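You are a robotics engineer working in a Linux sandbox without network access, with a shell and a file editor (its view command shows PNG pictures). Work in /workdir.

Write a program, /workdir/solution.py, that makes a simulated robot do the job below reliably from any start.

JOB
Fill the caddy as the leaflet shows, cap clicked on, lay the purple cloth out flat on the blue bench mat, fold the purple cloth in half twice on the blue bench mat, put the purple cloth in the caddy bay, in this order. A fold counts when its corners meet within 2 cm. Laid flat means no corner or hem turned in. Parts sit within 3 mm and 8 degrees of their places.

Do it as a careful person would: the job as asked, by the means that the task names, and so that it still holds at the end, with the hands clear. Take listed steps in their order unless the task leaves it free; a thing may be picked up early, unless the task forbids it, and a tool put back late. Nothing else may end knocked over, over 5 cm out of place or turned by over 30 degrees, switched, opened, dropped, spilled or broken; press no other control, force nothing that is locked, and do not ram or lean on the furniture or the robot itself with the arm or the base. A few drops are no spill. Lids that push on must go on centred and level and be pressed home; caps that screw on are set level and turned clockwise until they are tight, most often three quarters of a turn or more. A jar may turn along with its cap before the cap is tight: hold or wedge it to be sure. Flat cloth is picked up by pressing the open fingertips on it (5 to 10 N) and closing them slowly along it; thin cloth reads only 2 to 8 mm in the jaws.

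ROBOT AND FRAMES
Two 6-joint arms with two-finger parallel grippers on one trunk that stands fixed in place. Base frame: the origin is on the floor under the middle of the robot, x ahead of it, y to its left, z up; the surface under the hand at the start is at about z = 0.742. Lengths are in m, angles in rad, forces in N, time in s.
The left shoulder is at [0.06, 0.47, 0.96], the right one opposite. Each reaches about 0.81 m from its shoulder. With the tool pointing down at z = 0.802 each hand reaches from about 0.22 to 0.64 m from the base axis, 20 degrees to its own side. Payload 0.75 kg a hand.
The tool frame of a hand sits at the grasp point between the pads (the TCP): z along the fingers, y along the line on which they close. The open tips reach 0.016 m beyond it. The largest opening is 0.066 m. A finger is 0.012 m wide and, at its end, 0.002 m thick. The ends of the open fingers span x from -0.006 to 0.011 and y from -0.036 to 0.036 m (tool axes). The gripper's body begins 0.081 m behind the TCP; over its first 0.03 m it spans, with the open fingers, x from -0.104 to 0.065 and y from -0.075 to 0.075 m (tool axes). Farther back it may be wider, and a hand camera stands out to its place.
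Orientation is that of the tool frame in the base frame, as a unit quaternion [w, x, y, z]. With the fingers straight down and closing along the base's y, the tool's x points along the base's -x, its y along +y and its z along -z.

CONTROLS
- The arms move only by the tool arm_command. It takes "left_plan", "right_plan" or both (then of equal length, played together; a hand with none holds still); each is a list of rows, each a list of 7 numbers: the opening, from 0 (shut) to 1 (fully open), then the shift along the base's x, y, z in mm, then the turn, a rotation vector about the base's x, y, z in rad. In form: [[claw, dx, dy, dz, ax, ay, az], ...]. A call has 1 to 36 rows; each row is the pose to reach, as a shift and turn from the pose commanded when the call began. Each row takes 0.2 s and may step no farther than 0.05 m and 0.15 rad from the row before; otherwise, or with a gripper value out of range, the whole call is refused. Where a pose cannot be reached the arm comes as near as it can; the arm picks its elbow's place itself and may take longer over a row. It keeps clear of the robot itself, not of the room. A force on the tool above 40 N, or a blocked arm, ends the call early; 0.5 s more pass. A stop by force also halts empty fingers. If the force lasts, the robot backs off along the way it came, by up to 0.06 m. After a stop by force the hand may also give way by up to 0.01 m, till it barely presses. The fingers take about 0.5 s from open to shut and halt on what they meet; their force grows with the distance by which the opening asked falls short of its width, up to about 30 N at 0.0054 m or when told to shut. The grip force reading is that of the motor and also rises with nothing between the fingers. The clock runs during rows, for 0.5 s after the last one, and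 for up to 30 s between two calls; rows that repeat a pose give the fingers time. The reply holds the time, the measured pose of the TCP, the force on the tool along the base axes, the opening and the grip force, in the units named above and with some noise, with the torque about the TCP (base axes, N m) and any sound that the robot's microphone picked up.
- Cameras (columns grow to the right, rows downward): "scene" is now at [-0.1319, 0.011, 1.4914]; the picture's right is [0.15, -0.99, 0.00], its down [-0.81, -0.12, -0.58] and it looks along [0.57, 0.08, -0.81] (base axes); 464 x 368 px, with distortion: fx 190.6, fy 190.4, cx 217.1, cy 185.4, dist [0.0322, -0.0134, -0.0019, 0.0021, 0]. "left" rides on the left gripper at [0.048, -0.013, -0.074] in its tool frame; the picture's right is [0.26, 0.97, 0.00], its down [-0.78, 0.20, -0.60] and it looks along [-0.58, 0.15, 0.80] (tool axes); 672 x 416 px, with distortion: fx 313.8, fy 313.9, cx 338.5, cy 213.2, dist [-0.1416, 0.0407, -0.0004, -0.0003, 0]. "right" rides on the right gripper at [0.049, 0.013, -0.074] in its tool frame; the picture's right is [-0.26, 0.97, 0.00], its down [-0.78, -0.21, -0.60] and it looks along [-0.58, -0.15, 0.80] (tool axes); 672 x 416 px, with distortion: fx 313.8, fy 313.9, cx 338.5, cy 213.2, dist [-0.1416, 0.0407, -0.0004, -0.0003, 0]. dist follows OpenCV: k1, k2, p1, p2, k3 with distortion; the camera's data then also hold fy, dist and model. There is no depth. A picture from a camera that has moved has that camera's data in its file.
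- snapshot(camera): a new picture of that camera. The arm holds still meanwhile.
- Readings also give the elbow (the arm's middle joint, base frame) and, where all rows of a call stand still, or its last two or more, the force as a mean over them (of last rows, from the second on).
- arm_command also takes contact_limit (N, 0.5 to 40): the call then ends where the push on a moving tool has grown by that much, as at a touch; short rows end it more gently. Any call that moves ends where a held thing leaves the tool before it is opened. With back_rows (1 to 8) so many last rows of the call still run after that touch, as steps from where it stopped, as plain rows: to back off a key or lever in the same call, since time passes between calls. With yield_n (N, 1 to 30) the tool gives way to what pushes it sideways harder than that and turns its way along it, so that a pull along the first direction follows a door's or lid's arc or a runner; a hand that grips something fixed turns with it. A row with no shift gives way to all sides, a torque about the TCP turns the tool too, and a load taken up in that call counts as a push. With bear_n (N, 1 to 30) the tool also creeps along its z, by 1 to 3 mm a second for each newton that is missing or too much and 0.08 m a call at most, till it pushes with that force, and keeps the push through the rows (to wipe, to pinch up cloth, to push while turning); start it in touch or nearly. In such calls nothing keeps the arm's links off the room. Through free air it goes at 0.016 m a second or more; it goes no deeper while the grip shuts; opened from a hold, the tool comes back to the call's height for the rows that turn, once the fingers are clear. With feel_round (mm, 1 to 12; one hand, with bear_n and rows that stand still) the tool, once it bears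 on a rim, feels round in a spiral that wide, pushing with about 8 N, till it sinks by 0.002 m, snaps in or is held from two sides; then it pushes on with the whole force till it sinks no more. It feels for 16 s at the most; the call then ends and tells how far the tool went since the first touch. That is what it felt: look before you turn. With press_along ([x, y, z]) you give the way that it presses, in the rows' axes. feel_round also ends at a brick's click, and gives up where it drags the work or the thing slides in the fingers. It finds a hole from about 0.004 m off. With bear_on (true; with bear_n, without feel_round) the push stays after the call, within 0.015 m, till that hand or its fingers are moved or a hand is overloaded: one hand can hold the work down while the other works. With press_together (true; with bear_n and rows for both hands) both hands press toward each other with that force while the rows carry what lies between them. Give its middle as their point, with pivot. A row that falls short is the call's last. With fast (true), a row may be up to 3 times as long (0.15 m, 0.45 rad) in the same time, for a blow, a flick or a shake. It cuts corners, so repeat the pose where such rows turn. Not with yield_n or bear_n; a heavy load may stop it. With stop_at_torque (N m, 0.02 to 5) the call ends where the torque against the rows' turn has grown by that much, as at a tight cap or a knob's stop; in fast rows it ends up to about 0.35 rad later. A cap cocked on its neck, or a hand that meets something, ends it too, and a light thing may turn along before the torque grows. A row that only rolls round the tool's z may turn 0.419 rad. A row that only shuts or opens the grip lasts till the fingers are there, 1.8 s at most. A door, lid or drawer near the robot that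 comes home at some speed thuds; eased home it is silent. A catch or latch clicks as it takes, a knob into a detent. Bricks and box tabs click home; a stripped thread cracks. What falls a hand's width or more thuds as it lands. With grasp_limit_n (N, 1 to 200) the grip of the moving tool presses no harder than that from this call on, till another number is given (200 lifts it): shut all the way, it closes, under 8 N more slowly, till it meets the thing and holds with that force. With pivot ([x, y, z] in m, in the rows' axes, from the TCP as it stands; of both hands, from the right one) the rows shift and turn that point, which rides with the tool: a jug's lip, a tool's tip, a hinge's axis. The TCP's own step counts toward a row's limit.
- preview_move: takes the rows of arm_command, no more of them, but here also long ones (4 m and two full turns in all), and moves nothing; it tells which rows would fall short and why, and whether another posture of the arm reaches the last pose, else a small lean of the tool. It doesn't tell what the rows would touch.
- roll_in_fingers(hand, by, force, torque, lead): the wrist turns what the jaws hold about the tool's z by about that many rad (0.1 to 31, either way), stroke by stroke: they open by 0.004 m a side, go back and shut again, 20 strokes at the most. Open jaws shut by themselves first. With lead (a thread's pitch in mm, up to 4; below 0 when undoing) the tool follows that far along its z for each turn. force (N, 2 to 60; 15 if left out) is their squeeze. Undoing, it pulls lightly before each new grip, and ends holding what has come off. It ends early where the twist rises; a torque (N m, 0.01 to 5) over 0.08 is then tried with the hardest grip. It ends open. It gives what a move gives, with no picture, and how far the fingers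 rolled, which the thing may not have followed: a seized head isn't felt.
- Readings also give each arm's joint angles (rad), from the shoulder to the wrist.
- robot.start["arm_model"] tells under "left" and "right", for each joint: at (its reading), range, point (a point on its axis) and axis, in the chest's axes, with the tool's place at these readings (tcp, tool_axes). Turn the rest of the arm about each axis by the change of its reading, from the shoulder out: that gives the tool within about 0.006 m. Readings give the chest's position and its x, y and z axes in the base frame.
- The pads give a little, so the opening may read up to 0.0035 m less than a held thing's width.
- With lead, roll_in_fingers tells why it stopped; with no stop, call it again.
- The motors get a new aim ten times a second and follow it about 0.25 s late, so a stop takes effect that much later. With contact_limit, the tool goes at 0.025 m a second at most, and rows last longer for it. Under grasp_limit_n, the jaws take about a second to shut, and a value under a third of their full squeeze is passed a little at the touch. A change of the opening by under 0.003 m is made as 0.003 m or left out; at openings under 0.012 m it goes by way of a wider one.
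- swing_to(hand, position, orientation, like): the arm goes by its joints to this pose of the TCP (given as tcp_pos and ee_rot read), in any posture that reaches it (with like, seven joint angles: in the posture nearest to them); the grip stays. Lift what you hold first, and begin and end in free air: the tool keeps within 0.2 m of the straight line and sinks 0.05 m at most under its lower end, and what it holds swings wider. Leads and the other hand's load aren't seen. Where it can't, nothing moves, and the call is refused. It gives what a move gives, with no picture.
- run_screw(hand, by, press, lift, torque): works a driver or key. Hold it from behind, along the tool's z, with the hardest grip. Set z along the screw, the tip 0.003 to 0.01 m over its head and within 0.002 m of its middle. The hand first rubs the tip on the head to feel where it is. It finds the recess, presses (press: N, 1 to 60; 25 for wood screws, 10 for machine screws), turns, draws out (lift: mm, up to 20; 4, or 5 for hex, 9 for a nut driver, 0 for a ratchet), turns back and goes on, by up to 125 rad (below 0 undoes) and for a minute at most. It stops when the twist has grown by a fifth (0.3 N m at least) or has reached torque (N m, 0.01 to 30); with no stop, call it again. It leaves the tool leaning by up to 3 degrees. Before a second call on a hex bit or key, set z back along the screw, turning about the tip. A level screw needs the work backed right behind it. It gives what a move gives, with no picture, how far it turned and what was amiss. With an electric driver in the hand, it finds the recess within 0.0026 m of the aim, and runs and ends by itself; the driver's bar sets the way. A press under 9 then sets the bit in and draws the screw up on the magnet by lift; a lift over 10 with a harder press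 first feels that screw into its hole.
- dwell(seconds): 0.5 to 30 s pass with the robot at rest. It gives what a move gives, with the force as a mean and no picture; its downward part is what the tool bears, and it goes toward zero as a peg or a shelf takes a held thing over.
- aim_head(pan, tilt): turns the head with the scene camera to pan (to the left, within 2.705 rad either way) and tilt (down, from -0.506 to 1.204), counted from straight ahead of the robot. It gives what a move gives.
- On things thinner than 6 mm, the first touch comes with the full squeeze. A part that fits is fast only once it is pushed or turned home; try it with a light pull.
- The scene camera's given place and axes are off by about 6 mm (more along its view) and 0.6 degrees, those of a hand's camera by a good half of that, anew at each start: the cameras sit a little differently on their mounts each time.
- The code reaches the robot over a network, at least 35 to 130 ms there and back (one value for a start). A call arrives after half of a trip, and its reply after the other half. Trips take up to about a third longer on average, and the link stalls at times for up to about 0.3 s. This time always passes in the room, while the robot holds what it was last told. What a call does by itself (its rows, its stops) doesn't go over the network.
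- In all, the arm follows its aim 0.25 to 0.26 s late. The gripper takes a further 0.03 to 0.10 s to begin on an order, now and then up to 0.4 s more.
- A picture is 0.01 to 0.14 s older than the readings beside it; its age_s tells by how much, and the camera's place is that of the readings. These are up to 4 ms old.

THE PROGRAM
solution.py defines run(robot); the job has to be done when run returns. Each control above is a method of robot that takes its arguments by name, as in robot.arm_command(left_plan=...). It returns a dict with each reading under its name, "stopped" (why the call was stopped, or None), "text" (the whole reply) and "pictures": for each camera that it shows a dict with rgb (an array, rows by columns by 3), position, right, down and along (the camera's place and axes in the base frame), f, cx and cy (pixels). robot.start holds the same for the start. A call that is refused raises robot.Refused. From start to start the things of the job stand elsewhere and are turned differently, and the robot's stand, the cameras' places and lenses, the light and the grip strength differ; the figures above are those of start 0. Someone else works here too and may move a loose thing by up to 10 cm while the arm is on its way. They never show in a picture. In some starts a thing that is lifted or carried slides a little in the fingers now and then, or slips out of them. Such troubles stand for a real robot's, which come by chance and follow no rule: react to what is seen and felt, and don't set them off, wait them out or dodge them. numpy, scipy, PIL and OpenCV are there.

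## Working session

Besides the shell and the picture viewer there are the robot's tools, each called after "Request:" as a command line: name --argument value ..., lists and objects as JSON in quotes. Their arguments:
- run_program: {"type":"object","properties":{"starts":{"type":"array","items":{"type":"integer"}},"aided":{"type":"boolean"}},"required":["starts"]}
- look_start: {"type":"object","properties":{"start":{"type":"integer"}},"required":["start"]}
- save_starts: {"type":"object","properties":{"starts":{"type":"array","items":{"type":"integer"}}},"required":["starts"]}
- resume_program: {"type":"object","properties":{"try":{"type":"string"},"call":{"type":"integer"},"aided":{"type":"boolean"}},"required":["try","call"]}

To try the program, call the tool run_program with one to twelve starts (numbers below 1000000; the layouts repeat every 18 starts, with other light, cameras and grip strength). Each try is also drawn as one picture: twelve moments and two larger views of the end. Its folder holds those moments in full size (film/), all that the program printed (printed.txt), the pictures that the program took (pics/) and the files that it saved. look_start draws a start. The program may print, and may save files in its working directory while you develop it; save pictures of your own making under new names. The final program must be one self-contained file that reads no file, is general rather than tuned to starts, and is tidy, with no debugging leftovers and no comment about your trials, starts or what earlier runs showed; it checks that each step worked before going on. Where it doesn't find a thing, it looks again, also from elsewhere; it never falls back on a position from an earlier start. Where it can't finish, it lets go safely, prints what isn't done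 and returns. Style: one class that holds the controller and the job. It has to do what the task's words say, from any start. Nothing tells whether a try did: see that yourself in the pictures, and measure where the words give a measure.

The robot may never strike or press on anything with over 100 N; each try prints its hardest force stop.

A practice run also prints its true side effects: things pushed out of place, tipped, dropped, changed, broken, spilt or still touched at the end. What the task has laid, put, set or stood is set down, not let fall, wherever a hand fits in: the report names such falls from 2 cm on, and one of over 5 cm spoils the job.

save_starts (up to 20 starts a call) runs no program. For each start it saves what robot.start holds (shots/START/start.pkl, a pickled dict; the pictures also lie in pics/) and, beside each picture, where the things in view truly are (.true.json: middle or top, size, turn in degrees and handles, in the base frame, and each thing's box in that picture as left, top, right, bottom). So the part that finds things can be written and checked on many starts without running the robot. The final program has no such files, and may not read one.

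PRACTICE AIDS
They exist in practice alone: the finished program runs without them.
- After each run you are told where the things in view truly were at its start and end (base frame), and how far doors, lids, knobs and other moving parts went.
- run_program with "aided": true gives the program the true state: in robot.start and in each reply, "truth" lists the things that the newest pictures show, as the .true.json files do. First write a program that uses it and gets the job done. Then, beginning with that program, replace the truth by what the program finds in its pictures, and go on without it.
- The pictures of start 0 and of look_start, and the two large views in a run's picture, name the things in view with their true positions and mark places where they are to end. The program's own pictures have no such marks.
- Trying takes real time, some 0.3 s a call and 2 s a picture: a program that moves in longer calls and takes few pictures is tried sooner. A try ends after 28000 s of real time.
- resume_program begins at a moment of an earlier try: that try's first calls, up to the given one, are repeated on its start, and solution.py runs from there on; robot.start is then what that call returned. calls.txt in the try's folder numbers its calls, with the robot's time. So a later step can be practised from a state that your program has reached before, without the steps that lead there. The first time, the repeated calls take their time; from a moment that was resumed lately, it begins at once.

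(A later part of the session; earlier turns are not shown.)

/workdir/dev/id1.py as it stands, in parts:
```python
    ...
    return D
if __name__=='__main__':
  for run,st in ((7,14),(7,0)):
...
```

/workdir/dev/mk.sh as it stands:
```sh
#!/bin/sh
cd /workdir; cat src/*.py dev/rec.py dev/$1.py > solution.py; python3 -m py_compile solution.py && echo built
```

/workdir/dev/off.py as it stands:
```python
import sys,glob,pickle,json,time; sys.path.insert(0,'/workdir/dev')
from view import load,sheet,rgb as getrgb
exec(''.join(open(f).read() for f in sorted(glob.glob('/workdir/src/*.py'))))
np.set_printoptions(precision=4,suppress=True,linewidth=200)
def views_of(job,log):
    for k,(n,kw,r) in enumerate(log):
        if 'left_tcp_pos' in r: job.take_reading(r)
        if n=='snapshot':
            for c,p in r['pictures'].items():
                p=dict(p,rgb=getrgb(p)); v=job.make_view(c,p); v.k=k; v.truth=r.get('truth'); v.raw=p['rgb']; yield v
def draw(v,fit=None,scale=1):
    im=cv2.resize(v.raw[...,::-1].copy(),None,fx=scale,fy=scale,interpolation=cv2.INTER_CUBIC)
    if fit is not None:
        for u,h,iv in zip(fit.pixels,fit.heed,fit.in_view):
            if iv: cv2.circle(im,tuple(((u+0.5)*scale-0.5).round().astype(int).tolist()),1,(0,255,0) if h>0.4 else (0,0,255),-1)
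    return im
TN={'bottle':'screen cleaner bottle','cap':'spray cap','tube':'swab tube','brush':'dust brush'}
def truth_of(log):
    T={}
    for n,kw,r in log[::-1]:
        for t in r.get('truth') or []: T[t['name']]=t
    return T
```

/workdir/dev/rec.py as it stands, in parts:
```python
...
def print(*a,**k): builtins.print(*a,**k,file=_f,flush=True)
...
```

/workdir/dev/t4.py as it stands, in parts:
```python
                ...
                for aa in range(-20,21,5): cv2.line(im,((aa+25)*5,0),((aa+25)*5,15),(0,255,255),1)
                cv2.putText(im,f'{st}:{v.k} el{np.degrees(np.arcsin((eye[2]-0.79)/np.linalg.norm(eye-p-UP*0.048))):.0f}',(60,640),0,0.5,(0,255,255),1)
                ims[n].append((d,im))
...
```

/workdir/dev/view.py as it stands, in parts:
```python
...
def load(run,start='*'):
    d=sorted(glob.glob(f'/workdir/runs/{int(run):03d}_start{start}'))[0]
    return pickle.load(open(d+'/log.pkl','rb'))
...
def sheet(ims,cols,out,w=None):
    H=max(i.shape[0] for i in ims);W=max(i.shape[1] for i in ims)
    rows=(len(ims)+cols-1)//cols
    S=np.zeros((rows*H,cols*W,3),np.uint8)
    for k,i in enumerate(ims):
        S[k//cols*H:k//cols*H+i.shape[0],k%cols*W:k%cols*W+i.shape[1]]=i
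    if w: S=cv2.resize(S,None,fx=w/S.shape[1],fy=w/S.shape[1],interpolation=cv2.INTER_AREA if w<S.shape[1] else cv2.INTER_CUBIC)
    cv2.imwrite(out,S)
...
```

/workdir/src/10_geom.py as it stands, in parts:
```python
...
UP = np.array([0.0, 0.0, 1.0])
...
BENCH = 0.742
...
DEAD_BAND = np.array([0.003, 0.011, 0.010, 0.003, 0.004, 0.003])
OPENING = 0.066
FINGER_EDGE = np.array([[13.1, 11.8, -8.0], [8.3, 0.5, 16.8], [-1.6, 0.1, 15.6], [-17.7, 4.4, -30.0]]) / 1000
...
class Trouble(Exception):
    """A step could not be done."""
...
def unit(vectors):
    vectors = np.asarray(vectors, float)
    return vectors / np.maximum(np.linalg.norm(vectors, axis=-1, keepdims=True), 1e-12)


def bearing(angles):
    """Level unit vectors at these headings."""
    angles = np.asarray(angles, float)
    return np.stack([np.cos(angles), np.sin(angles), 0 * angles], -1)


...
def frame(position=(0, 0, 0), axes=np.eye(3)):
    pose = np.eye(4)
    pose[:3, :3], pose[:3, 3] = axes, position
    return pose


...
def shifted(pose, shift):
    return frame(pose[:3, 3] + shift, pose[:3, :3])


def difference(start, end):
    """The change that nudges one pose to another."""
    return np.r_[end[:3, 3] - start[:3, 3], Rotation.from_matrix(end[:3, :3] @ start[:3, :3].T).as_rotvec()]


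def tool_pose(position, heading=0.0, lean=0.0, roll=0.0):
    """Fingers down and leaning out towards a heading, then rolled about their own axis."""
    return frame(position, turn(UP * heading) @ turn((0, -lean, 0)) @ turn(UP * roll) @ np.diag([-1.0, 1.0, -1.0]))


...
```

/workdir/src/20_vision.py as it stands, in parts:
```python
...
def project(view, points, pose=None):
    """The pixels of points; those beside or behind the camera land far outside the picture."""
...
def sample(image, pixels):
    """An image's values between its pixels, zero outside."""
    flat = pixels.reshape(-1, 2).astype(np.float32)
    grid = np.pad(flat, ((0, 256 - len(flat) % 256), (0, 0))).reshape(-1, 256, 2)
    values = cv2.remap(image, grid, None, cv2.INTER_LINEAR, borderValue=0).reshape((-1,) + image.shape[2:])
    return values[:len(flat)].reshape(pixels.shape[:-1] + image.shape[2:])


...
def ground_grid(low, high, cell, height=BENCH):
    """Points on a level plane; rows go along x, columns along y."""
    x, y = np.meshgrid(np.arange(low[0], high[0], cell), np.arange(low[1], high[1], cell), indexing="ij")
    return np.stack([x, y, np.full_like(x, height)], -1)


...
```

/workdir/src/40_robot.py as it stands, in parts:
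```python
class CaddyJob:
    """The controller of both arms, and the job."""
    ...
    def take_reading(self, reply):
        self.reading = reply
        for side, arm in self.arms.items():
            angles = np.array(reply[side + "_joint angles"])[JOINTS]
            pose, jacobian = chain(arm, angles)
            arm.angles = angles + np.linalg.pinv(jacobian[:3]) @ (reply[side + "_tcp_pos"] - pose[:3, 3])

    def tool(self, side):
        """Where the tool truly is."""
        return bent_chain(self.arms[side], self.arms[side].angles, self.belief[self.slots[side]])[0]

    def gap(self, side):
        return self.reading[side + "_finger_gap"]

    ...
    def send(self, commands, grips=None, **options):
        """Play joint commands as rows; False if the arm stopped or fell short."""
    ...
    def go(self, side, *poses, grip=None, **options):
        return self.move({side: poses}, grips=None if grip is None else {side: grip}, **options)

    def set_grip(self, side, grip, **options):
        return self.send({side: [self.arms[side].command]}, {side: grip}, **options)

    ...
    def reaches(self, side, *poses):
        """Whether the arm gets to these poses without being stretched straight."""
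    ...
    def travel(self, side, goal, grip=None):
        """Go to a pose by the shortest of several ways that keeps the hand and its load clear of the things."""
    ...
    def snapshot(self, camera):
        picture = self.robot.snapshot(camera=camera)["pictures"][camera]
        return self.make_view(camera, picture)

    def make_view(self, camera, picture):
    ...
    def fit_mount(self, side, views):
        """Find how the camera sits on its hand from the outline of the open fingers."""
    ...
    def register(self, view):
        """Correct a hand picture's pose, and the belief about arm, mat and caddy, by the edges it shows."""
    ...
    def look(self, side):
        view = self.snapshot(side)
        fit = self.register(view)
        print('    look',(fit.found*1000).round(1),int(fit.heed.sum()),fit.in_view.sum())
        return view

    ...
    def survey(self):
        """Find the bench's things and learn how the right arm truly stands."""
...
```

```bash
cd /workdir; cat >> dev/rec.py <<'E'
_B=[[0.642,-0.187],[0.648,-0.327],[0.667,-0.368],[0.497,-0.221],[0.631,-0.42],[0.647,-0.424],[0.472,-0.297],[0.524,-0.116],[0.514,-0.4],[0.522,-0.335],[0.729,-0.419],[0.661,-0.244],[0.5,-0.089],[0.531,-0.405],[0.588,-0.456],[0.437,-0.096],[0.549,-0.109],[0.605,-0.136]]
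def layout(r): return int(np.argmin(np.linalg.norm(np.array(_B)-r.truth['screen cleaner bottle']['centre'][:2],axis=1)))
def corners(r):
    c=r.truth['purple cloth']; C=np.array(c['own_corners']); print('CLOTH',C.round(3).tolist(),'sides',np.linalg.norm(C-np.roll(C,-1,0),axis=1).round(3),{k:v for k,v in c.items() if k not in('name','centre','corners','own_corners','box')}); return C
def resumed(r,run,start,call):
    """job with the state saved in an earlier try"""
    log=pickle.load(open(f'/workdir/runs/{run:03d}_start{start}/log.pkl','rb'))
    job=CaddyJob.__new__(CaddyJob); job.__dict__.update(pickle.loads(log[call+1][2]['state'])); job.robot=r; job.reading=r.start; r.job=job
    return job
E
sed -i 's/^DEAD_BAND = .*/DEAD_BAND = np.array([0.005, 0.013, 0.005, 0.002, 0.002, 0.003])/' src/10_geom.py
sed -i 's/^OPENING = 0.066/OPENING, TIP = 0.066, np.array([0.003, 0.0, 0.016])/' src/10_geom.py
cat >> src/10_geom.py <<'E'


def tip_pose(point, heading=0.0, lean=0.0, roll=0.0):
    """The tool's pose with the fingertips at a point."""
    return tool_pose(point, heading, lean, roll) @ frame(-TIP)
E
cat > src/60_cloth.py <<'E'

    # ------------------------------------------------------------ the cloth

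    def survey_left(self):
        """Learn how the left arm truly stands."""
        x, y = self.belief[33:35]
        views = []
        for ahead, aside, height, heading, lean in ((0.0, 0.62, 1.0, -0.8, 0.1), (0.0, 0.5, 1.0, 0.1, -0.1),
                                                     (0.0, 0.3, 1.0, -1.2, 0.3), (-0.02, 0.26, 0.95, -0.7, 0.1)):
            self.travel("left", tool_pose((x + ahead, y + aside, height), heading, lean))
            views.append(self.snapshot("left"))
        self.fit_mount("left", views)
        for view in views[::-1]:
            fit = self.register(view)
            print('    left',(fit.found*1000).round(1),int(fit.heed.sum()),fit.in_view.sum())

    def pinch(self, side, pose, width, force=7):
        """Press the open fingertips on the cloth and close them slowly along it."""
        opening = width / OPENING
        self.travel(side, shifted(pose, UP * 0.06), grip=opening)
        self.go(side, shifted(pose, UP * 0.007), step=0.015)
        grips = np.r_[[opening] * 7, np.linspace(opening, 0, 9)[1:], 0, 0]
        self.send({side: [self.arms[side].command] * len(grips)}, {side: grips}, bear_n=force, press_along=[0, 0, -1])
        print('    pinched',(difference(pose,self.tool(side))*1000).round(1),self.gap(side))
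        self.go(side, shifted(self.tool(side), UP * 0.025), step=0.01)
        print('    lifted',(difference(pose,self.tool(side))*1000).round(1),self.gap(side))
E
python3 - <<'E'
import sys; sys.path.insert(0,'/workdir/dev')
from off import *
log=load(7,0)
class R: start=dict(log[0][2]); 
R.start['pictures']={c:dict(p,rgb=getrgb(p)) for c,p in R.start['pictures'].items()}
job=CaddyJob(R)
a=job.arms['left']; print(a.limits,a.points,a.home)
for z in (0.76,0.9,1.05,1.1,1.15,1.2,1.25):
  for lean in (-0.6,-0.3,0,0.3,0.6,0.9,1.4):
    ok=[r for r in np.arange(0.15,0.85,0.01) if job.reaches('left',tool_pose((0.06+r*0.7071,0.47-r*0.7071,z),-np.pi/4,lean))]
    print(z,lean,(round(min(ok),2),round(max(ok),2)) if ok else None,end=' | ')
  print()
E
```

```text
[[-3.0543  3.0543]
 [-1.8151  1.2217]
 [ 0.0349  3.1067]
 [-3.0543  3.0543]
 [-1.8326  2.1991]
 [-3.0543  3.0543]] [[0.06   0.47   0.9119]
 [0.06   0.47   0.9599]
 [0.1615 0.3772 1.2331]
 [0.307  0.2442 1.1992]
 [0.3797 0.1776 1.1823]
 [0.3781 0.179  1.0776]] [0.7407 0.2705 1.4704 0.0007 1.4207 0.7362]
0.76 -0.6 (np.float64(0.15), np.float64(0.47)) | 0.76 -0.3 (np.float64(0.15), np.float64(0.53)) | 0.76 0 (np.float64(0.17), np.float64(0.59)) | 0.76 0.3 (np.float64(0.4), np.float64(0.64)) | 0.76 0.6 (np.float64(0.6), np.float64(0.7)) | 0.76 0.9 None | 0.76 1.4 None | 
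0.9 -0.6 (np.float64(0.15), np.float64(0.46)) | 0.9 -0.3 (np.float64(0.15), np.float64(0.51)) | 0.9 0 (np.float64(0.15), np.float64(0.57)) | 0.9 0.3 (np.float64(0.15), np.float64(0.63)) | 0.9 0.6 (np.float64(0.15), np.float64(0.69)) | 0.9 0.9 (np.float64(0.68), np.float64(0.74)) | 0.9 1.4 None | 
1.05 -0.6 (np.float64(0.15), np.float64(0.36)) | 1.05 -0.3 (np.float64(0.15), np.float64(0.46)) | 1.05 0 (np.float64(0.15), np.float64(0.51)) | 1.05 0.3 (np.float64(0.15), np.float64(0.57)) | 1.05 0.6 (np.float64(0.15), np.float64(0.64)) | 1.05 0.9 (np.float64(0.18), np.float64(0.7)) | 1.05 1.4 None | 
1.1 -0.6 (np.float64(0.15), np.float64(0.26)) | 1.1 -0.3 (np.float64(0.15), np.float64(0.42)) | 1.1 0 (np.float64(0.15), np.float64(0.48)) | 1.1 0.3 (np.float64(0.15), np.float64(0.54)) | 1.1 0.6 (np.float64(0.15), np.float64(0.61)) | 1.1 0.9 (np.float64(0.17), np.float64(0.68)) | 1.1 1.4 (np.float64(0.22), np.float64(0.22)) | 
1.15 -0.6 None | 1.15 -0.3 (np.float64(0.15), np.float64(0.33)) | 1.15 0 (np.float64(0.15), np.float64(0.44)) | 1.15 0.3 (np.float64(0.15), np.float64(0.5)) | 1.15 0.6 (np.float64(0.15), np.float64(0.58)) | 1.15 0.9 (np.float64(0.17), np.float64(0.65)) | 1.15 1.4 (np.float64(0.23), np.float64(0.74)) | 
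1.2 -0.6 None | 1.2 -0.3 None | 1.2 0 (np.float64(0.15), np.float64(0.39)) | 1.2 0.3 (np.float64(0.15), np.float64(0.46)) | 1.2 0.6 (np.float64(0.15), np.float64(0.54)) | 1.2 0.9 (np.float64(0.18), np.float64(0.62)) | 1.2 1.4 (np.float64(0.22), np.float64(0.71)) | 
1.25 -0.6 None | 1.25 -0.3 None | 1.25 0 None | 1.25 0.3 (np.float64(0.15), np.float64(0.4)) | 1.25 0.6 (np.float64(0.15), np.float64(0.48)) | 1.25 0.9 (np.float64(0.18), np.float64(0.57)) | 1.25 1.4 (np.float64(0.24), np.float64(0.69)) | 
```

```bash
cd /workdir; cat > dev/e7.py <<'E'
def reach_pose(job,side,p,lo=0.0):
    h=job.heading(side,p)
    for lean in np.arange(lo,0.95,0.1):
        pose=tip_pose(p,h,lean)
        if job.reaches(side,pose,shifted(pose,UP*0.06)): return pose
    raise Trouble('unreachable')
def overview(job,r,c,side='left'):
    p=np.array([c[0],c[1],1.08]); h=job.heading(side,p); p-=0.08*bearing(h)
    job.travel(side,tool_pose(p,h,-0.25),grip=1.0); job.look(side); return corners(r)
def main(r):
    job=CaddyJob(r); r.job=job; L=layout(r)
    job.survey(); job.travel('right',tool_pose((0.3,-0.5,1.05))); job.survey_left()
    mat=job.belief[30:32]; cy=min(mat[1]+0.17,0.02); x0=max(mat[0]-0.29+0.02,0.22)
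    C=overview(job,r,r.truth['purple cloth']['centre'])
    centre=C.mean(0)
    def inside(c,d=0.012): return np.r_[c[:2]+d*unit(centre-c)[:2],BENCH]
    if L in (1,11):
        job.pinch('left',reach_pose(job,'left',inside(C[2])),0.036); job.look('left')
        p=np.array([x0+0.10,cy-0.08,BENCH+0.03]); pose=reach_pose(job,'left',p)
        job.go('left',shifted(job.tool('left'),UP*0.04),pose,shifted(pose,-UP*0.024),step=0.02)
    else:
        job.pinch('left',reach_pose(job,'left',inside(C[3])),0.036); job.look('left')
        p=np.array([0.33,cy+0.2,1.2]); job.go('left',shifted(job.tool('left'),UP*0.1),tip_pose(p,job.heading('left',p),0.5),step=0.03)
        job.snapshot('scene'); corners(r)
        job.travel('right',tool_pose((0.36,-0.25,0.98),1.3,0.9)); job.snapshot('right')
        job.travel('right',tool_pose((0.3,-0.5,1.05)))
        p=np.array([x0+0.18,cy-0.05,BENCH+0.03]); pose=reach_pose(job,'left',p)
        q=np.array([0.3,cy+0.25,1.1])
        job.go('left',tip_pose(q,job.heading('left',q),0.5),pose,shifted(pose,-UP*0.024),step=0.02)
    job.set_grip('left',0.4); job.go('left',shifted(job.tool('left'),UP*0.08),step=0.02)
    C=overview(job,r,(x0+0.1,cy+0.05))
    job.snapshot('scene'); corners(r)
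E
dev/mk.sh e7
```

```text
built
```

Request:
run_program --starts '[1,2,11]' --aided true

```text
start 1: the program ran to its end; ended at 63 s after 34 calls; force stops 0; side effects: none; picture: runs/009_start1/film.png
truly, at the start (base frame, m): screen cleaner bottle middle [0.648, -0.327, 0.791], turned -80.0 degrees; swab tube middle [0.531, -0.343, 0.784], turned -100.0 degrees; dust brush middle [0.499, -0.453, 0.793], turned -108.0 degrees; spray cap middle [0.611, -0.434, 0.756], turned 99.0 degrees; purple cloth middle [0.441, 0.315, 0.755], its own corners [[0.45, 0.382, 0.748], [0.411, 0.316, 0.741], [0.44, 0.197, 0.741], [0.53, 0.372, 0.741]], 24% lying open; blue bench mat top [0.455, -0.15, 0.742], turned -90.0 degrees; caddy bay top [0.301, -0.335, 0.746], turned -90.0 degrees; cleaning caddy middle [0.335, -0.335, 0.757], turned -90.0 degrees; slim battery middle [0.53, -0.665, 0.756], turned -90.0 degrees
truly, at the end (base frame, m): screen cleaner bottle middle [0.648, -0.327, 0.791], turned -80.0 degrees; swab tube middle [0.531, -0.343, 0.784], turned -100.0 degrees; dust brush middle [0.499, -0.453, 0.793], turned -108.0 degrees; spray cap middle [0.611, -0.434, 0.756], turned 99.0 degrees; purple cloth middle [0.441, 0.311, 0.754], its own corners [[0.452, 0.381, 0.75], [0.41, 0.315, 0.741], [0.438, 0.191, 0.741], [0.531, 0.372, 0.741]], 25% lying open; blue bench mat top [0.455, -0.15, 0.742], turned -90.0 degrees; caddy bay top [0.301, -0.335, 0.746], turned -90.0 degrees; cleaning caddy middle [0.335, -0.335, 0.757], turned -90.0 degrees; back cover middle [0.385, -0.755, 0.748], turned -95.0 degrees; slim battery middle [0.53, -0.665, 0.756], turned -90.0 degrees

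start 2: the program ran to its end; ended at 88 s after 39 calls; force stops 0; side effects: none; picture: runs/009_start2/film.png
truly, at the start (base frame, m): screen cleaner bottle middle [0.667, -0.368, 0.791], turned 75.0 degrees; swab tube middle [0.611, -0.435, 0.784], turned -158.0 degrees; dust brush middle [0.513, -0.465, 0.793], turned -114.0 degrees; spray cap middle [0.558, -0.4, 0.756], turned -14.0 degrees; purple cloth middle [0.383, 0.35, 0.755], its own corners [[0.433, 0.407, 0.746], [0.349, 0.379, 0.741], [0.28, 0.267, 0.741], [0.485, 0.322, 0.741]], 26% lying open; blue bench mat top [0.455, -0.15, 0.742], turned -90.0 degrees; caddy bay top [0.301, -0.335, 0.746], turned -90.0 degrees; cleaning caddy middle [0.335, -0.335, 0.757], turned -90.0 degrees; leaflet middle [0.657, -0.084, 0.875], turned -105.0 degrees
truly, at the end (base frame, m): screen cleaner bottle middle [0.667, -0.368, 0.791], turned 75.0 degrees; swab tube middle [0.611, -0.435, 0.784], turned -158.0 degrees; dust brush middle [0.513, -0.465, 0.793], turned -114.0 degrees; spray cap middle [0.558, -0.4, 0.756], turned -14.0 degrees; purple cloth middle [0.384, 0.351, 0.755], its own corners [[0.433, 0.407, 0.746], [0.349, 0.379, 0.741], [0.28, 0.266, 0.741], [0.5, 0.323, 0.741]], 29% lying open; blue bench mat top [0.455, -0.15, 0.742], turned -90.0 degrees; caddy bay top [0.301, -0.335, 0.746], turned -90.0 degrees; cleaning caddy middle [0.335, -0.335, 0.757], turned -90.0 degrees; back cover middle [0.385, -0.755, 0.748], turned -95.0 degrees; slim battery middle [0.53, -0.665, 0.756], turned -90.0 degrees

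start 11: the program ran to its end; ended at 65 s after 34 calls; force stops 0; side effects: none; picture: runs/009_start11/film.png
truly, at the start (base frame, m): screen cleaner bottle middle [0.661, -0.244, 0.791], turned 107.0 degrees; swab tube middle [0.62, -0.195, 0.784], turned 104.0 degrees; dust brush middle [0.663, -0.35, 0.793], turned -111.0 degrees; spray cap middle [0.616, -0.41, 0.756], turned -122.0 degrees; purple cloth middle [0.493, 0.431, 0.755], its own corners [[0.548, 0.484, 0.748], [0.465, 0.466, 0.741], [0.384, 0.352, 0.741], [0.604, 0.406, 0.741]], 30% lying open; blue bench mat top [0.555, -0.1, 0.742], turned -90.0 degrees; caddy bay top [0.401, -0.285, 0.746], turned -90.0 degrees; back cover middle [0.485, -0.705, 0.748], turned -95.0 degrees; phone frame middle [0.485, -0.805, 0.745], turned -86.0 degrees
truly, at the end (base frame, m): screen cleaner bottle middle [0.661, -0.244, 0.791], turned 107.0 degrees; swab tube middle [0.62, -0.195, 0.784], turned 104.0 degrees; dust brush middle [0.663, -0.35, 0.793], turned -111.0 degrees; spray cap middle [0.616, -0.41, 0.756], turned -122.0 degrees; purple cloth middle [0.426, 0.099, 0.752], its own corners [[0.416, 0.241, 0.743], [0.378, 0.185, 0.743], [0.37, -0.056, 0.76], [0.562, 0.115, 0.743]], 41% lying open; blue bench mat top [0.555, -0.1, 0.742], turned -90.0 degrees; caddy bay top [0.401, -0.285, 0.746], turned -90.0 degrees; back cover middle [0.485, -0.705, 0.748], turned -95.0 degrees; cleaning caddy middle [0.435, -0.285, 0.757], turned -90.0 degrees
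```

```bash
cd /workdir; for s in 1 2 11; do echo == $s; sed -n '/left \[/,$p' runs/009_start$s/log.txt | cut -c1-260; done; python3 dev/view.py 9:1 left 4 1800; cp pics/a.png pics/b.png;  python3 dev/view.py 9:11 22-40 3 1800
```

```text
== 1
    left [  8.6  -2.   -4.    2.1 -29.6 -34.5  -3.1   4.6  10.   -1.7   3.4  10.4] 80 167
    left [-2.   0.7 -0.5 -1.   8.7  3.4 -0.6  0.6  2.2 -0.3  0.3  2.4] 147 283
    left [ 1.  -1.9  1.2 -4.6 -2.   4.2  0.5 -0.2 -1.   0.2 -0.1 -0.6] 20 43
    left [ 1.  -1.4  2.1 -4.6  1.1  4.5  0.2 -0.1 -0.7  0.1 -0.1 -0.5] 22 91
    travel 1 0.03 0.025
  #22 t=39.3 arm_command l n=14 p=[0.3596, 0.3399, 1.0965] F=[0.3, -0.9, -1.2] gap=0.066 gf=0.1  w=4.6 
  #23 snapshot {'camera': 'left'}
    look [ 0.1 -0.1  0.  -0.6  1.7  1.9  0.1  0.  -0.4  0.   0.1 -0.3] 19 46
CLOTH [[0.45, 0.382, 0.748], [0.411, 0.316, 0.741], [0.44, 0.197, 0.741], [0.53, 0.372, 0.741]] sides [0.077 0.122 0.197 0.081] {'top_z': 0.79, 'lies_open': 0.24}
    travel 1 0.03 0.025
  #24 t=42.5 arm_command l n=11 p=[0.4303, 0.2105, 0.8127] F=[-2.5, 2.1, 0.8] gap=0.036 gf=0.1  w=3.0 
  #25 t=44.4 arm_command l n=6 p=[0.4377, 0.2047, 0.7695] F=[-1.2, 0.7, 2.3] gap=0.036 gf=0.0  w=2.6 
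  #26 t=49.0 arm_command l n=17 p=[0.4342, 0.1964, 0.7585] F=[-2.7, -1.0, 6.9] gap=0.0 gf=18.5 {'bear_n': 7, 'press_along': [0, 0, -1]} w=13.3 
    pinched [ -2.6 -10.6  -1.8 -15.6 -15.1 -15.2] 0.0
  #27 t=50.6 arm_command l n=5 p=[0.4347, 0.1975, 0.7688] F=[0.9, -0.9, -1.6] gap=0.0 gf=18.8  w=4.8 
    lifted [ -2.1  -9.5   8.5 -15.1 -14.2 -12.5] 0.0
  #28 snapshot {'camera': 'left'}
    look [-0.5 -3.5  1.8  0.9 -2.   4.9 -1.9  1.7  5.6 -0.9  0.9  5.6] 2 3
  #29 t=56.1 arm_command l n=22 p=[0.3135, -0.06, 0.7618] F=[-3.8, 6.9, 5.2] gap=0.0 gf=18.3  w=5.0 
  #30 t=58.0 arm_command l n=1 p=[0.3165, -0.0585, 0.762] F=[-0.2, 0.1, 0.0] gap=0.026 gf=0.0  w=2.2 
  #31 t=59.8 arm_command l n=6 p=[0.318, -0.0613, 0.8377] F=[0.4, -0.4, -2.0] gap=0.026 gf=0.1  w=1.6 
    travel 1 0.03 0.025
  #32 t=62.5 arm_command l n=10 p=[0.2765, 0.1291, 1.0906] F=[0.6, -0.8, 0.2] gap=0.066 gf=0.2  w=2.7 
  #33 snapshot {'camera': 'left'}
    look [-0.4 -0.5 -3.7 10.7  2.2  4.5 -1.1  1.   2.7 -0.5  0.5  2.6] 142 261
CLOTH [[0.452, 0.381, 0.75], [0.41, 0.315, 0.741], [0.438, 0.191, 0.741], [0.531, 0.372, 0.741]] sides [0.079 0.127 0.203 0.08 ] {'top_z': 0.787, 'lies_open': 0.25}
  #34 snapshot {'camera': 'scene'}
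CLOTH [[0.452, 0.381, 0.75], [0.41, 0.315, 0.741], [0.438, 0.191, 0.741], [0.531, 0.372, 0.741]] sides [0.079 0.127 0.203 0.08 ] {'top_z': 0.787, 'lies_open': 0.25}
== 2
    left [  0.2  -3.9  -2.9  10.  -68.2  47.8   1.5  -3.2  -6.8   1.6  -2.   -6.6] 72 143
    left [-0.6  1.1  0.3 -2.1  2.  -1.4  0.3 -1.1 -2.1  0.4 -0.7 -1.8] 141 279
    left [ 0.6 -1.3  0.8 -3.7 -1.3  4.   0.3 -0.3 -1.   0.1 -0.1 -0.6] 28 43
    left [ 0.7 -1.1  1.5 -3.9  1.7  4.   0.3 -0.2 -0.9  0.1 -0.1 -0.5] 30 100
    travel 1 0.03 0.025
  #22 t=40.1 arm_command l n=14 p=[0.301, 0.3707, 1.0885] F=[2.4, -1.4, 0.3] gap=0.066 gf=0.1  w=4.5 
  #23 snapshot {'camera': 'left'}
    look [ 0.2 -0.  -0.4  1.4  4.3  3.2  0.1  0.  -0.2  0.   0.  -0.1] 20 59
CLOTH [[0.433, 0.407, 0.746], [0.349, 0.379, 0.741], [0.28, 0.267, 0.741], [0.485, 0.322, 0.741]] sides [0.089 0.132 0.212 0.1  ] {'top_z': 0.79, 'lies_open': 0.26}
    travel 1 0.03 0.025
  #24 t=43.4 arm_command l n=11 p=[0.4649, 0.3287, 0.8094] F=[-3.0, 0.0, -0.1] gap=0.0361 gf=0.0  w=2.9 
  #25 t=45.0 arm_command l n=5 p=[0.4732, 0.3236, 0.7693] F=[-2.0, 1.1, 1.3] gap=0.0361 gf=0.0  w=2.2 
  #26 t=59.0 arm_command l n=17 p=[0.4761, 0.3197, 0.7583] F=[-3.4, 0.7, 9.2] gap=0.0011 gf=3.0 {'bear_n': 7, 'press_along': [0, 0, -1]} w=42.4 
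    pinched [  2.9  -5.7  -1.9  -9.1 -23.9  -3.7] 0.0011
  #27 t=60.3 arm_command l n=5 p=[0.4764, 0.3188, 0.7674] F=[1.2, -0.4, -2.7] gap=0.0002 gf=0.1  w=3.5 stopped in row 5 (left hand): the held thing left the tool; the commanded pose is now the measured one
    lifted [  3.2  -6.5   7.2 -12.1 -23.6   1.1] 0.0002
  #28 snapshot {'camera': 'left'}
    look [ 0. -0. -0.  0.  0. -0. -0. -0. -0.  0. -0. -0.] 0 1
  #29 t=65.3 arm_command l n=20 p=[0.3244, 0.217, 1.2191] F=[-1.2, 0.8, -2.7] gap=0.0002 gf=0.1  w=4.2 
  #30 snapshot {'camera': 'scene'}
CLOTH [[0.433, 0.407, 0.746], [0.349, 0.379, 0.741], [0.28, 0.266, 0.741], [0.5, 0.323, 0.741]] sides [0.089 0.132 0.227 0.108] {'top_z': 0.792, 'lies_open': 0.29}
    travel 1 0.03 0.025
  #31 t=69.1 arm_command r n=15 p=[0.3553, -0.2479, 0.9698] F=[-2.9, -1.1, -0.7] gap=0.066 gf=0.1  w=2.6 
  #32 snapshot {'camera': 'right'}
    travel 1 0.03 0.025
  #33 t=73.0 arm_command r n=15 p=[0.307, -0.4993, 1.0512] F=[-2.1, 1.1, -2.2] gap=0.066 gf=0.0  w=2.7 
  #34 t=81.0 arm_command l n=35 p=[0.4145, -0.0255, 0.7611] F=[-7.2, 9.0, 13.2] gap=0.0002 gf=0.0  w=5.4 
  #35 t=82.4 arm_command l n=1 p=[0.412, -0.0301, 0.7611] F=[-3.4, 2.6, 12.0] gap=0.0262 gf=0.1  w=1.2 
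  #36 t=84.2 arm_command l n=6 p=[0.4146, -0.0321, 0.8295] F=[0.3, -0.1, -1.5] gap=0.0264 gf=0.0  w=1.3 
    travel 1 0.03 0.025
  #37 t=87.1 arm_command l n=11 p=[0.2947, 0.1262, 1.0936] F=[-0.2, 0.0, -1.4] gap=0.066 gf=0.1  w=2.0 
  #38 snapshot {'camera': 'left'}
    look [ 0.  -0.6 -1.9  5.4 -1.6  4.2  0.6  0.8  2.4 -0.4  0.3  2.2] 123 231
CLOTH [[0.433, 0.407, 0.746], [0.349, 0.379, 0.741], [0.28, 0.266, 0.741], [0.5, 0.323, 0.741]] sides [0.089 0.132 0.227 0.108] {'top_z': 0.792, 'lies_open': 0.29}
  #39 snapshot {'camera': 'scene'}
CLOTH [[0.433, 0.407, 0.746], [0.349, 0.379, 0.741], [0.28, 0.266, 0.741], [0.5, 0.323, 0.741]] sides [0.089 0.132 0.227 0.108] {'top_z': 0.792, 'lies_open': 0.29}
== 11
    left [ 3.6  8.2 -1.1  9.5 27.1 -9.   0.4 -0.6 -0.6  0.1 -0.6 -0.4] 75 148
    left [-0.8 -0.  -0.1  0.1  2.9  0.8 -0.2  0.3  0.7 -0.1  0.2  1. ] 120 292
    left [ 0.8 -1.1  1.1 -2.3 -2.7  2.  -0.   0.   0.  -0.   0.   0.1] 33 41
    left [ 0.8 -2.5 -1.6 -2.1  6.4  9.1 -1.8  1.3  5.4 -0.8  0.6  5.4] 54 97
    travel 1 0.03 0.025
  #22 t=41.0 arm_command l n=15 p=[0.4166, 0.4339, 1.0962] F=[-3.5, 1.0, -1.4] gap=0.066 gf=0.0  w=5.3 
  #23 snapshot {'camera': 'left'}
    look [ 0.2  0.1 -0.1  1.   0.8  1.   0.1 -0.1 -0.1  0.1 -0.1 -0.1] 9 12
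CLOTH [[0.548, 0.484, 0.748], [0.465, 0.466, 0.741], [0.384, 0.352, 0.741], [0.604, 0.406, 0.741]] sides [0.085 0.14  0.227 0.096] {'top_z': 0.789, 'lies_open': 0.3}
    travel 1 0.03 0.025
  #24 t=43.9 arm_command l n=10 p=[0.3952, 0.3554, 0.8219] F=[1.2, -0.4, 1.3] gap=0.036 gf=0.1  w=3.2 
  #25 t=45.7 arm_command l n=6 p=[0.3971, 0.3526, 0.7643] F=[-2.2, 0.7, 0.9] gap=0.036 gf=0.0  w=1.8 
  #26 t=50.5 arm_command l n=17 p=[0.4032, 0.3518, 0.7574] F=[-1.5, 0.8, 8.3] gap=0.0099 gf=24.2 {'bear_n': 7, 'press_along': [0, 0, -1]} w=12.5 
    pinched [  3.4  -0.9  -2.2   1.9 -11.8  -4.4] 0.0099
  #27 t=52.1 arm_command l n=5 p=[0.4042, 0.3516, 0.7723] F=[-1.5, 0.4, -2.6] gap=0.0097 gf=24.2  w=5.1 
    lifted [  4.4  -1.2  12.8   0.7 -18.   -5.2] 0.0097
  #28 snapshot {'camera': 'left'}
    look [ 0.4 -1.4  3.  -2.8 -4.8  1.1 -0.6  0.9  1.3 -0.4  0.7  1.3] 3 5
  #29 t=59.0 arm_command l n=28 p=[0.3828, -0.0596, 0.7591] F=[-7.5, 12.9, 10.9] gap=0.0025 gf=3.7  w=21.6 
  #30 t=60.0 arm_command l n=1 p=[0.3768, -0.0638, 0.7591] F=[-5.9, 9.2, 10.9] gap=0.0262 gf=0.1  w=3.3 
  #31 t=61.8 arm_command l n=6 p=[0.3818, -0.0676, 0.83] F=[1.2, -2.7, -1.5] gap=0.0266 gf=0.0  w=4.1 
    travel 1 0.03 0.025
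  #32 t=64.6 arm_command l n=10 p=[0.3371, 0.1189, 1.0881] F=[-0.2, 0.3, -0.8] gap=0.0655 gf=0.1  w=2.3 
  #33 snapshot {'camera': 'left'}
    look [-0.3  1.1 -0.7  4.9 -1.9  3.7 -0.7  0.5  1.8 -0.3  0.3  1.8] 114 249
CLOTH [[0.416, 0.241, 0.743], [0.378, 0.185, 0.743], [0.37, -0.056, 0.76], [0.562, 0.115, 0.743]] sides [0.068 0.242 0.258 0.193] {'top_z': 0.781, 'lies_open': 0.41}
  #34 snapshot {'camera': 'scene'}
CLOTH [[0.416, 0.241, 0.743], [0.378, 0.185, 0.743], [0.37, -0.056, 0.76], [0.562, 0.115, 0.743]] sides [0.068 0.242 0.258 0.193] {'top_z': 0.781, 'lies_open': 0.41}
```

View /workdir/pics/b.png

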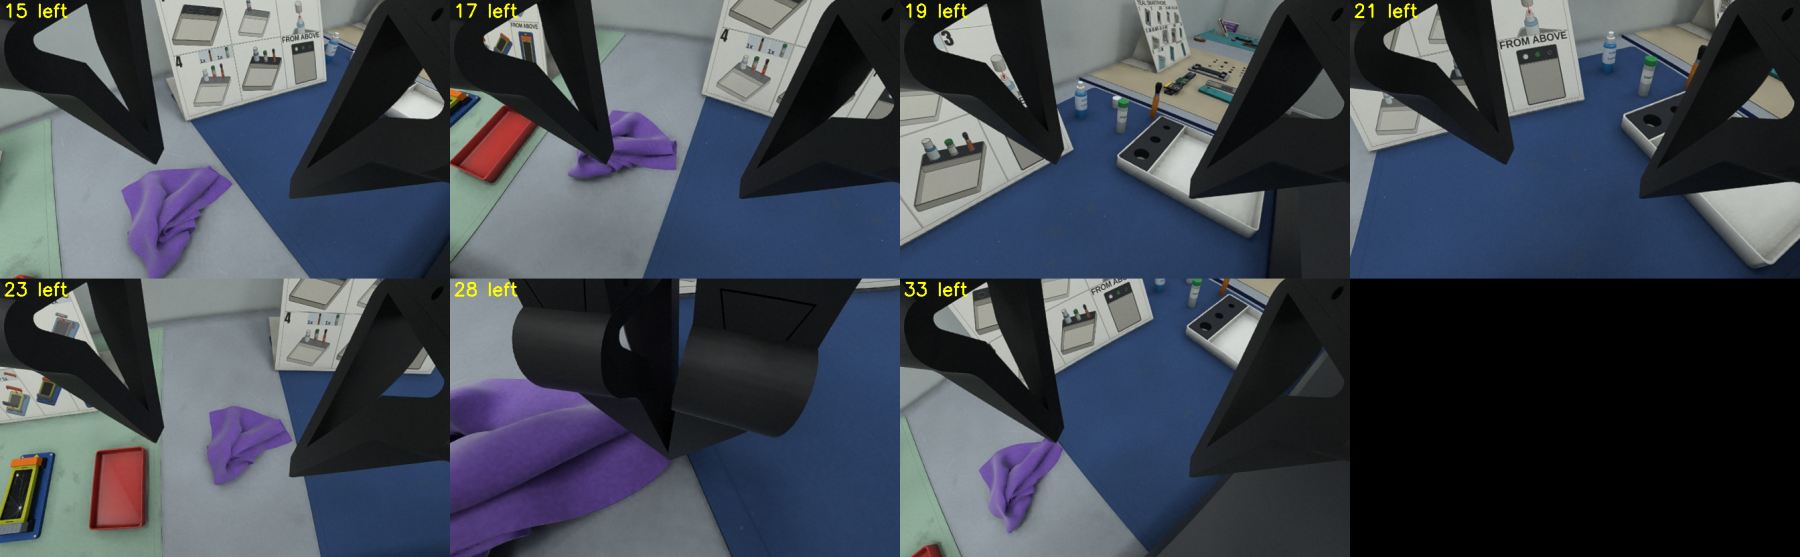

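View /workdir/pics/a.png

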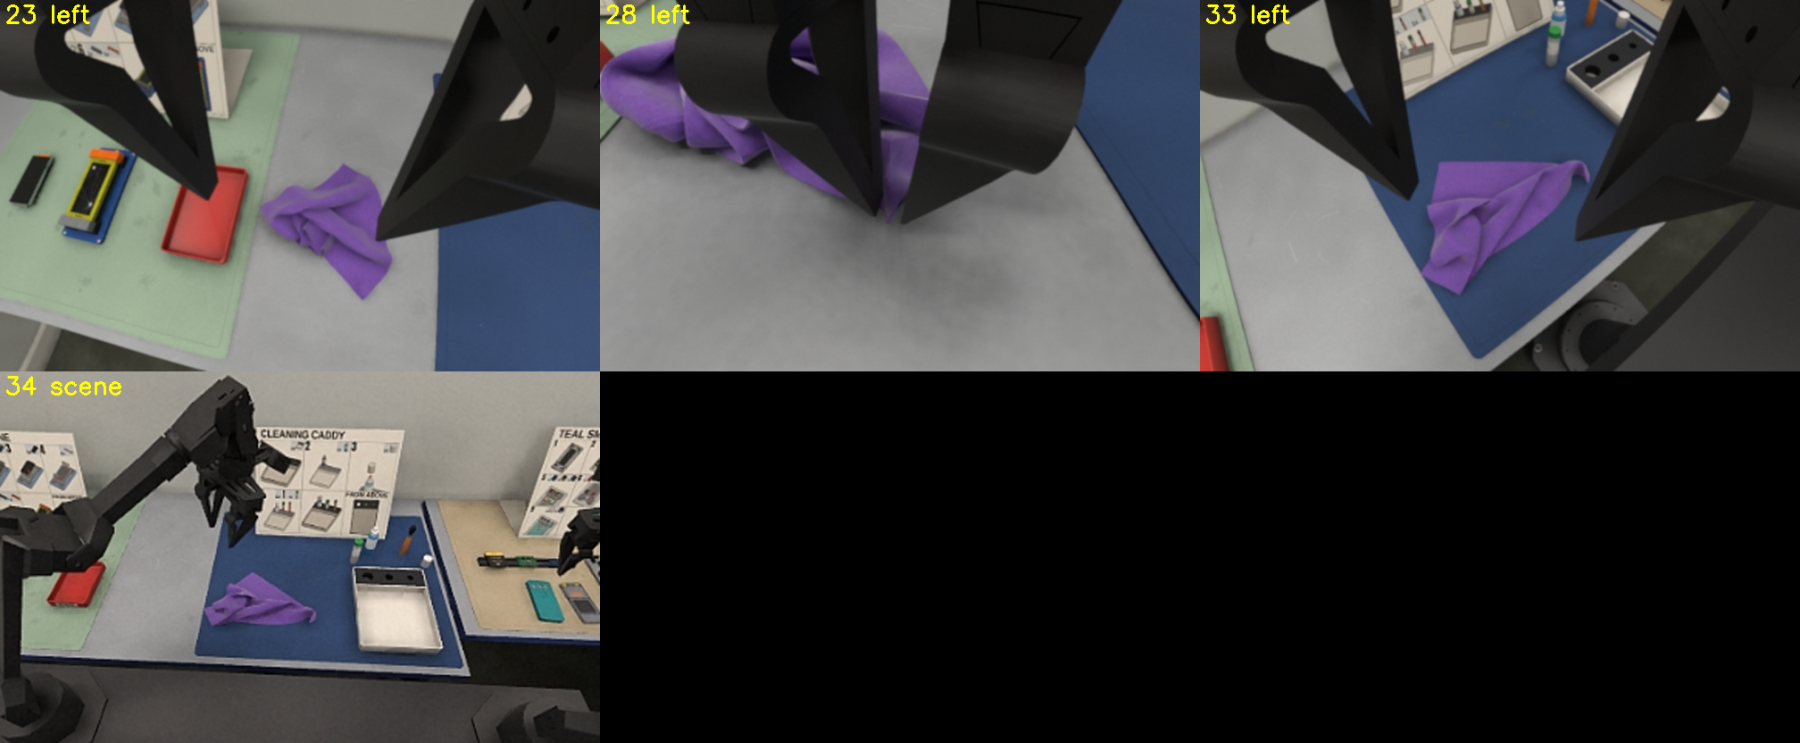

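```bash
cd /workdir; cat > src/30_cloth_vision.py <<'E'


CLOTH_CELL = 0.002
CLOTH_GRID = ground_grid((0.08, -0.6), (0.76, 0.7), CLOTH_CELL, BENCH + 0.002)


def cloth_outline(views):
    """The outline of the cloth on the bench, anticlockwise in steps of 2 mm, and whether each point was seen."""
    cloth, bare = 0.0, 0.0
    for view in views:
        pixels = project(view, CLOTH_GRID)
        weight = sample(view.clear, pixels) / np.linalg.norm(CLOTH_GRID - view.pose[:3, 3], axis=-1) ** 2
        purple = sample(view.maps["purple"], pixels)
        cloth = cloth + weight * purple
        bare = bare + weight * (1 - purple) * sample(np.maximum(view.maps["mat"], view.maps["light"]), pixels)
    mask = cv2.morphologyEx((cloth > 1.5 * bare + 0.1).astype(np.uint8), cv2.MORPH_OPEN, np.ones((2, 2), np.uint8))
    contours = cv2.findContours(mask, cv2.RETR_EXTERNAL, cv2.CHAIN_APPROX_NONE)[0]
    return mask, cloth, bare, contours
E
cat > dev/c1.py <<'E'
from off import *
def job_at(log,k):
    job=CaddyJob.__new__(CaddyJob); job.__dict__.update(pickle.loads(log[k][2]['state'])); job.reading=log[k][2]; return job
def reg_views(log,ks):
    out=[]
    for k in ks:
        job=job_at(log,k)
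        j=k
        while 'left_tcp_pos' not in log[j][2]: j-=1
        job.take_reading(log[j][2])
        c,p=next(iter(log[k][2]['pictures'].items())); p=dict(p,rgb=getrgb(p)); v=job.make_view(c,p); v.raw=p['rgb']; v.k=k
        if c!='scene': job.register(v)
        out.append(v)
    return out
def ortho(v,low,high,cell=0.001,z=BENCH):
    g=ground_grid(low,high,cell,z); im=sample(v.raw.astype(np.float32),project(v,g))*(0.5+0.5*sample(v.clear,project(v,g)))[...,None]
    return np.ascontiguousarray(im[::-1,::-1,::-1]).astype(np.uint8)
def mark(im,low,high,pts,cell=0.001,col=(0,255,255)):
    for i,p in enumerate(pts):
        u=(int((high[1]-p[1])/cell),int((high[0]-p[0])/cell)); cv2.circle(im,u,3,col,1); cv2.putText(im,str(i),(u[0]+4,u[1]-4),0,0.45,col,1)
def cloth_truth(log,k): return next(t for t in log[k][2]['truth'] if t['name']=='purple cloth')
if __name__=='__main__':
    ims=[]
    for spec in sys.argv[1:]:
        run,st,ks=spec.split(':'); log=load(run,st)
        for v in reg_views(log,[int(k) for k in ks.split(',')]):
            t=cloth_truth(log,v.k); c=np.array(t['centre'][:2]); low,high=c-0.2,c+0.2
            im=ortho(v,low,high,0.0009); im=np.clip(im*1.3,0,255).astype(np.uint8); mark(im,low,high,t['own_corners'],0.0009); cv2.putText(im,f'{st}:{v.k}',(5,20),0,0.6,(0,255,255),2); ims.append(im)
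    sheet(ims,4,'/workdir/pics/a.png')
E
python3 dev/c1.py 9:1:23,33 9:2:23,38 9:11:23,33 6:0:20 6:14:20
```

```text
Traceback (most recent call last):
  File "/workdir/dev/c1.py", line 26, in <module>
    for v in reg_views(log,[int(k) for k in ks.split(',')]):
             ~~~~~~~~~^^^^^^^^^^^^^^^^^^^^^^^^^^^^^^^^^^^^^
  File "/workdir/dev/c1.py", line 12, in reg_views
    if c!='scene': job.register(v)
                   ~~~~~~~~~~~~^^^
  File "<string>", line 701, in register
AttributeError: 'CaddyJob' object has no attribute 'held'
```

View /workdir/pics/a.png

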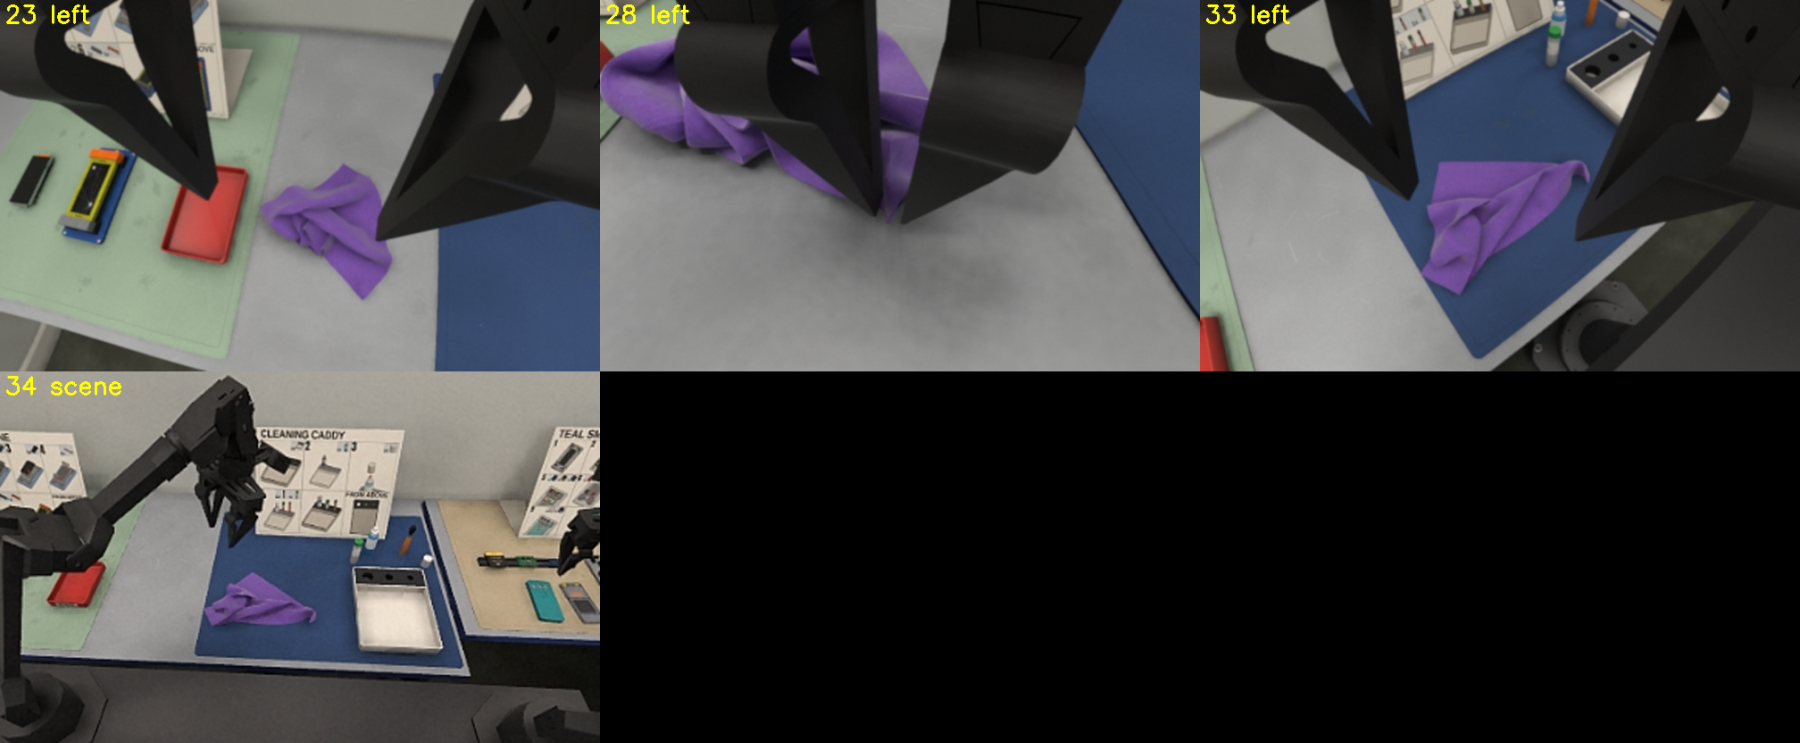

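```bash
cd /workdir; python3 dev/c1.py 9:1:23,33 9:2:23,38 9:11:23,33
```

```text
(no output)
```

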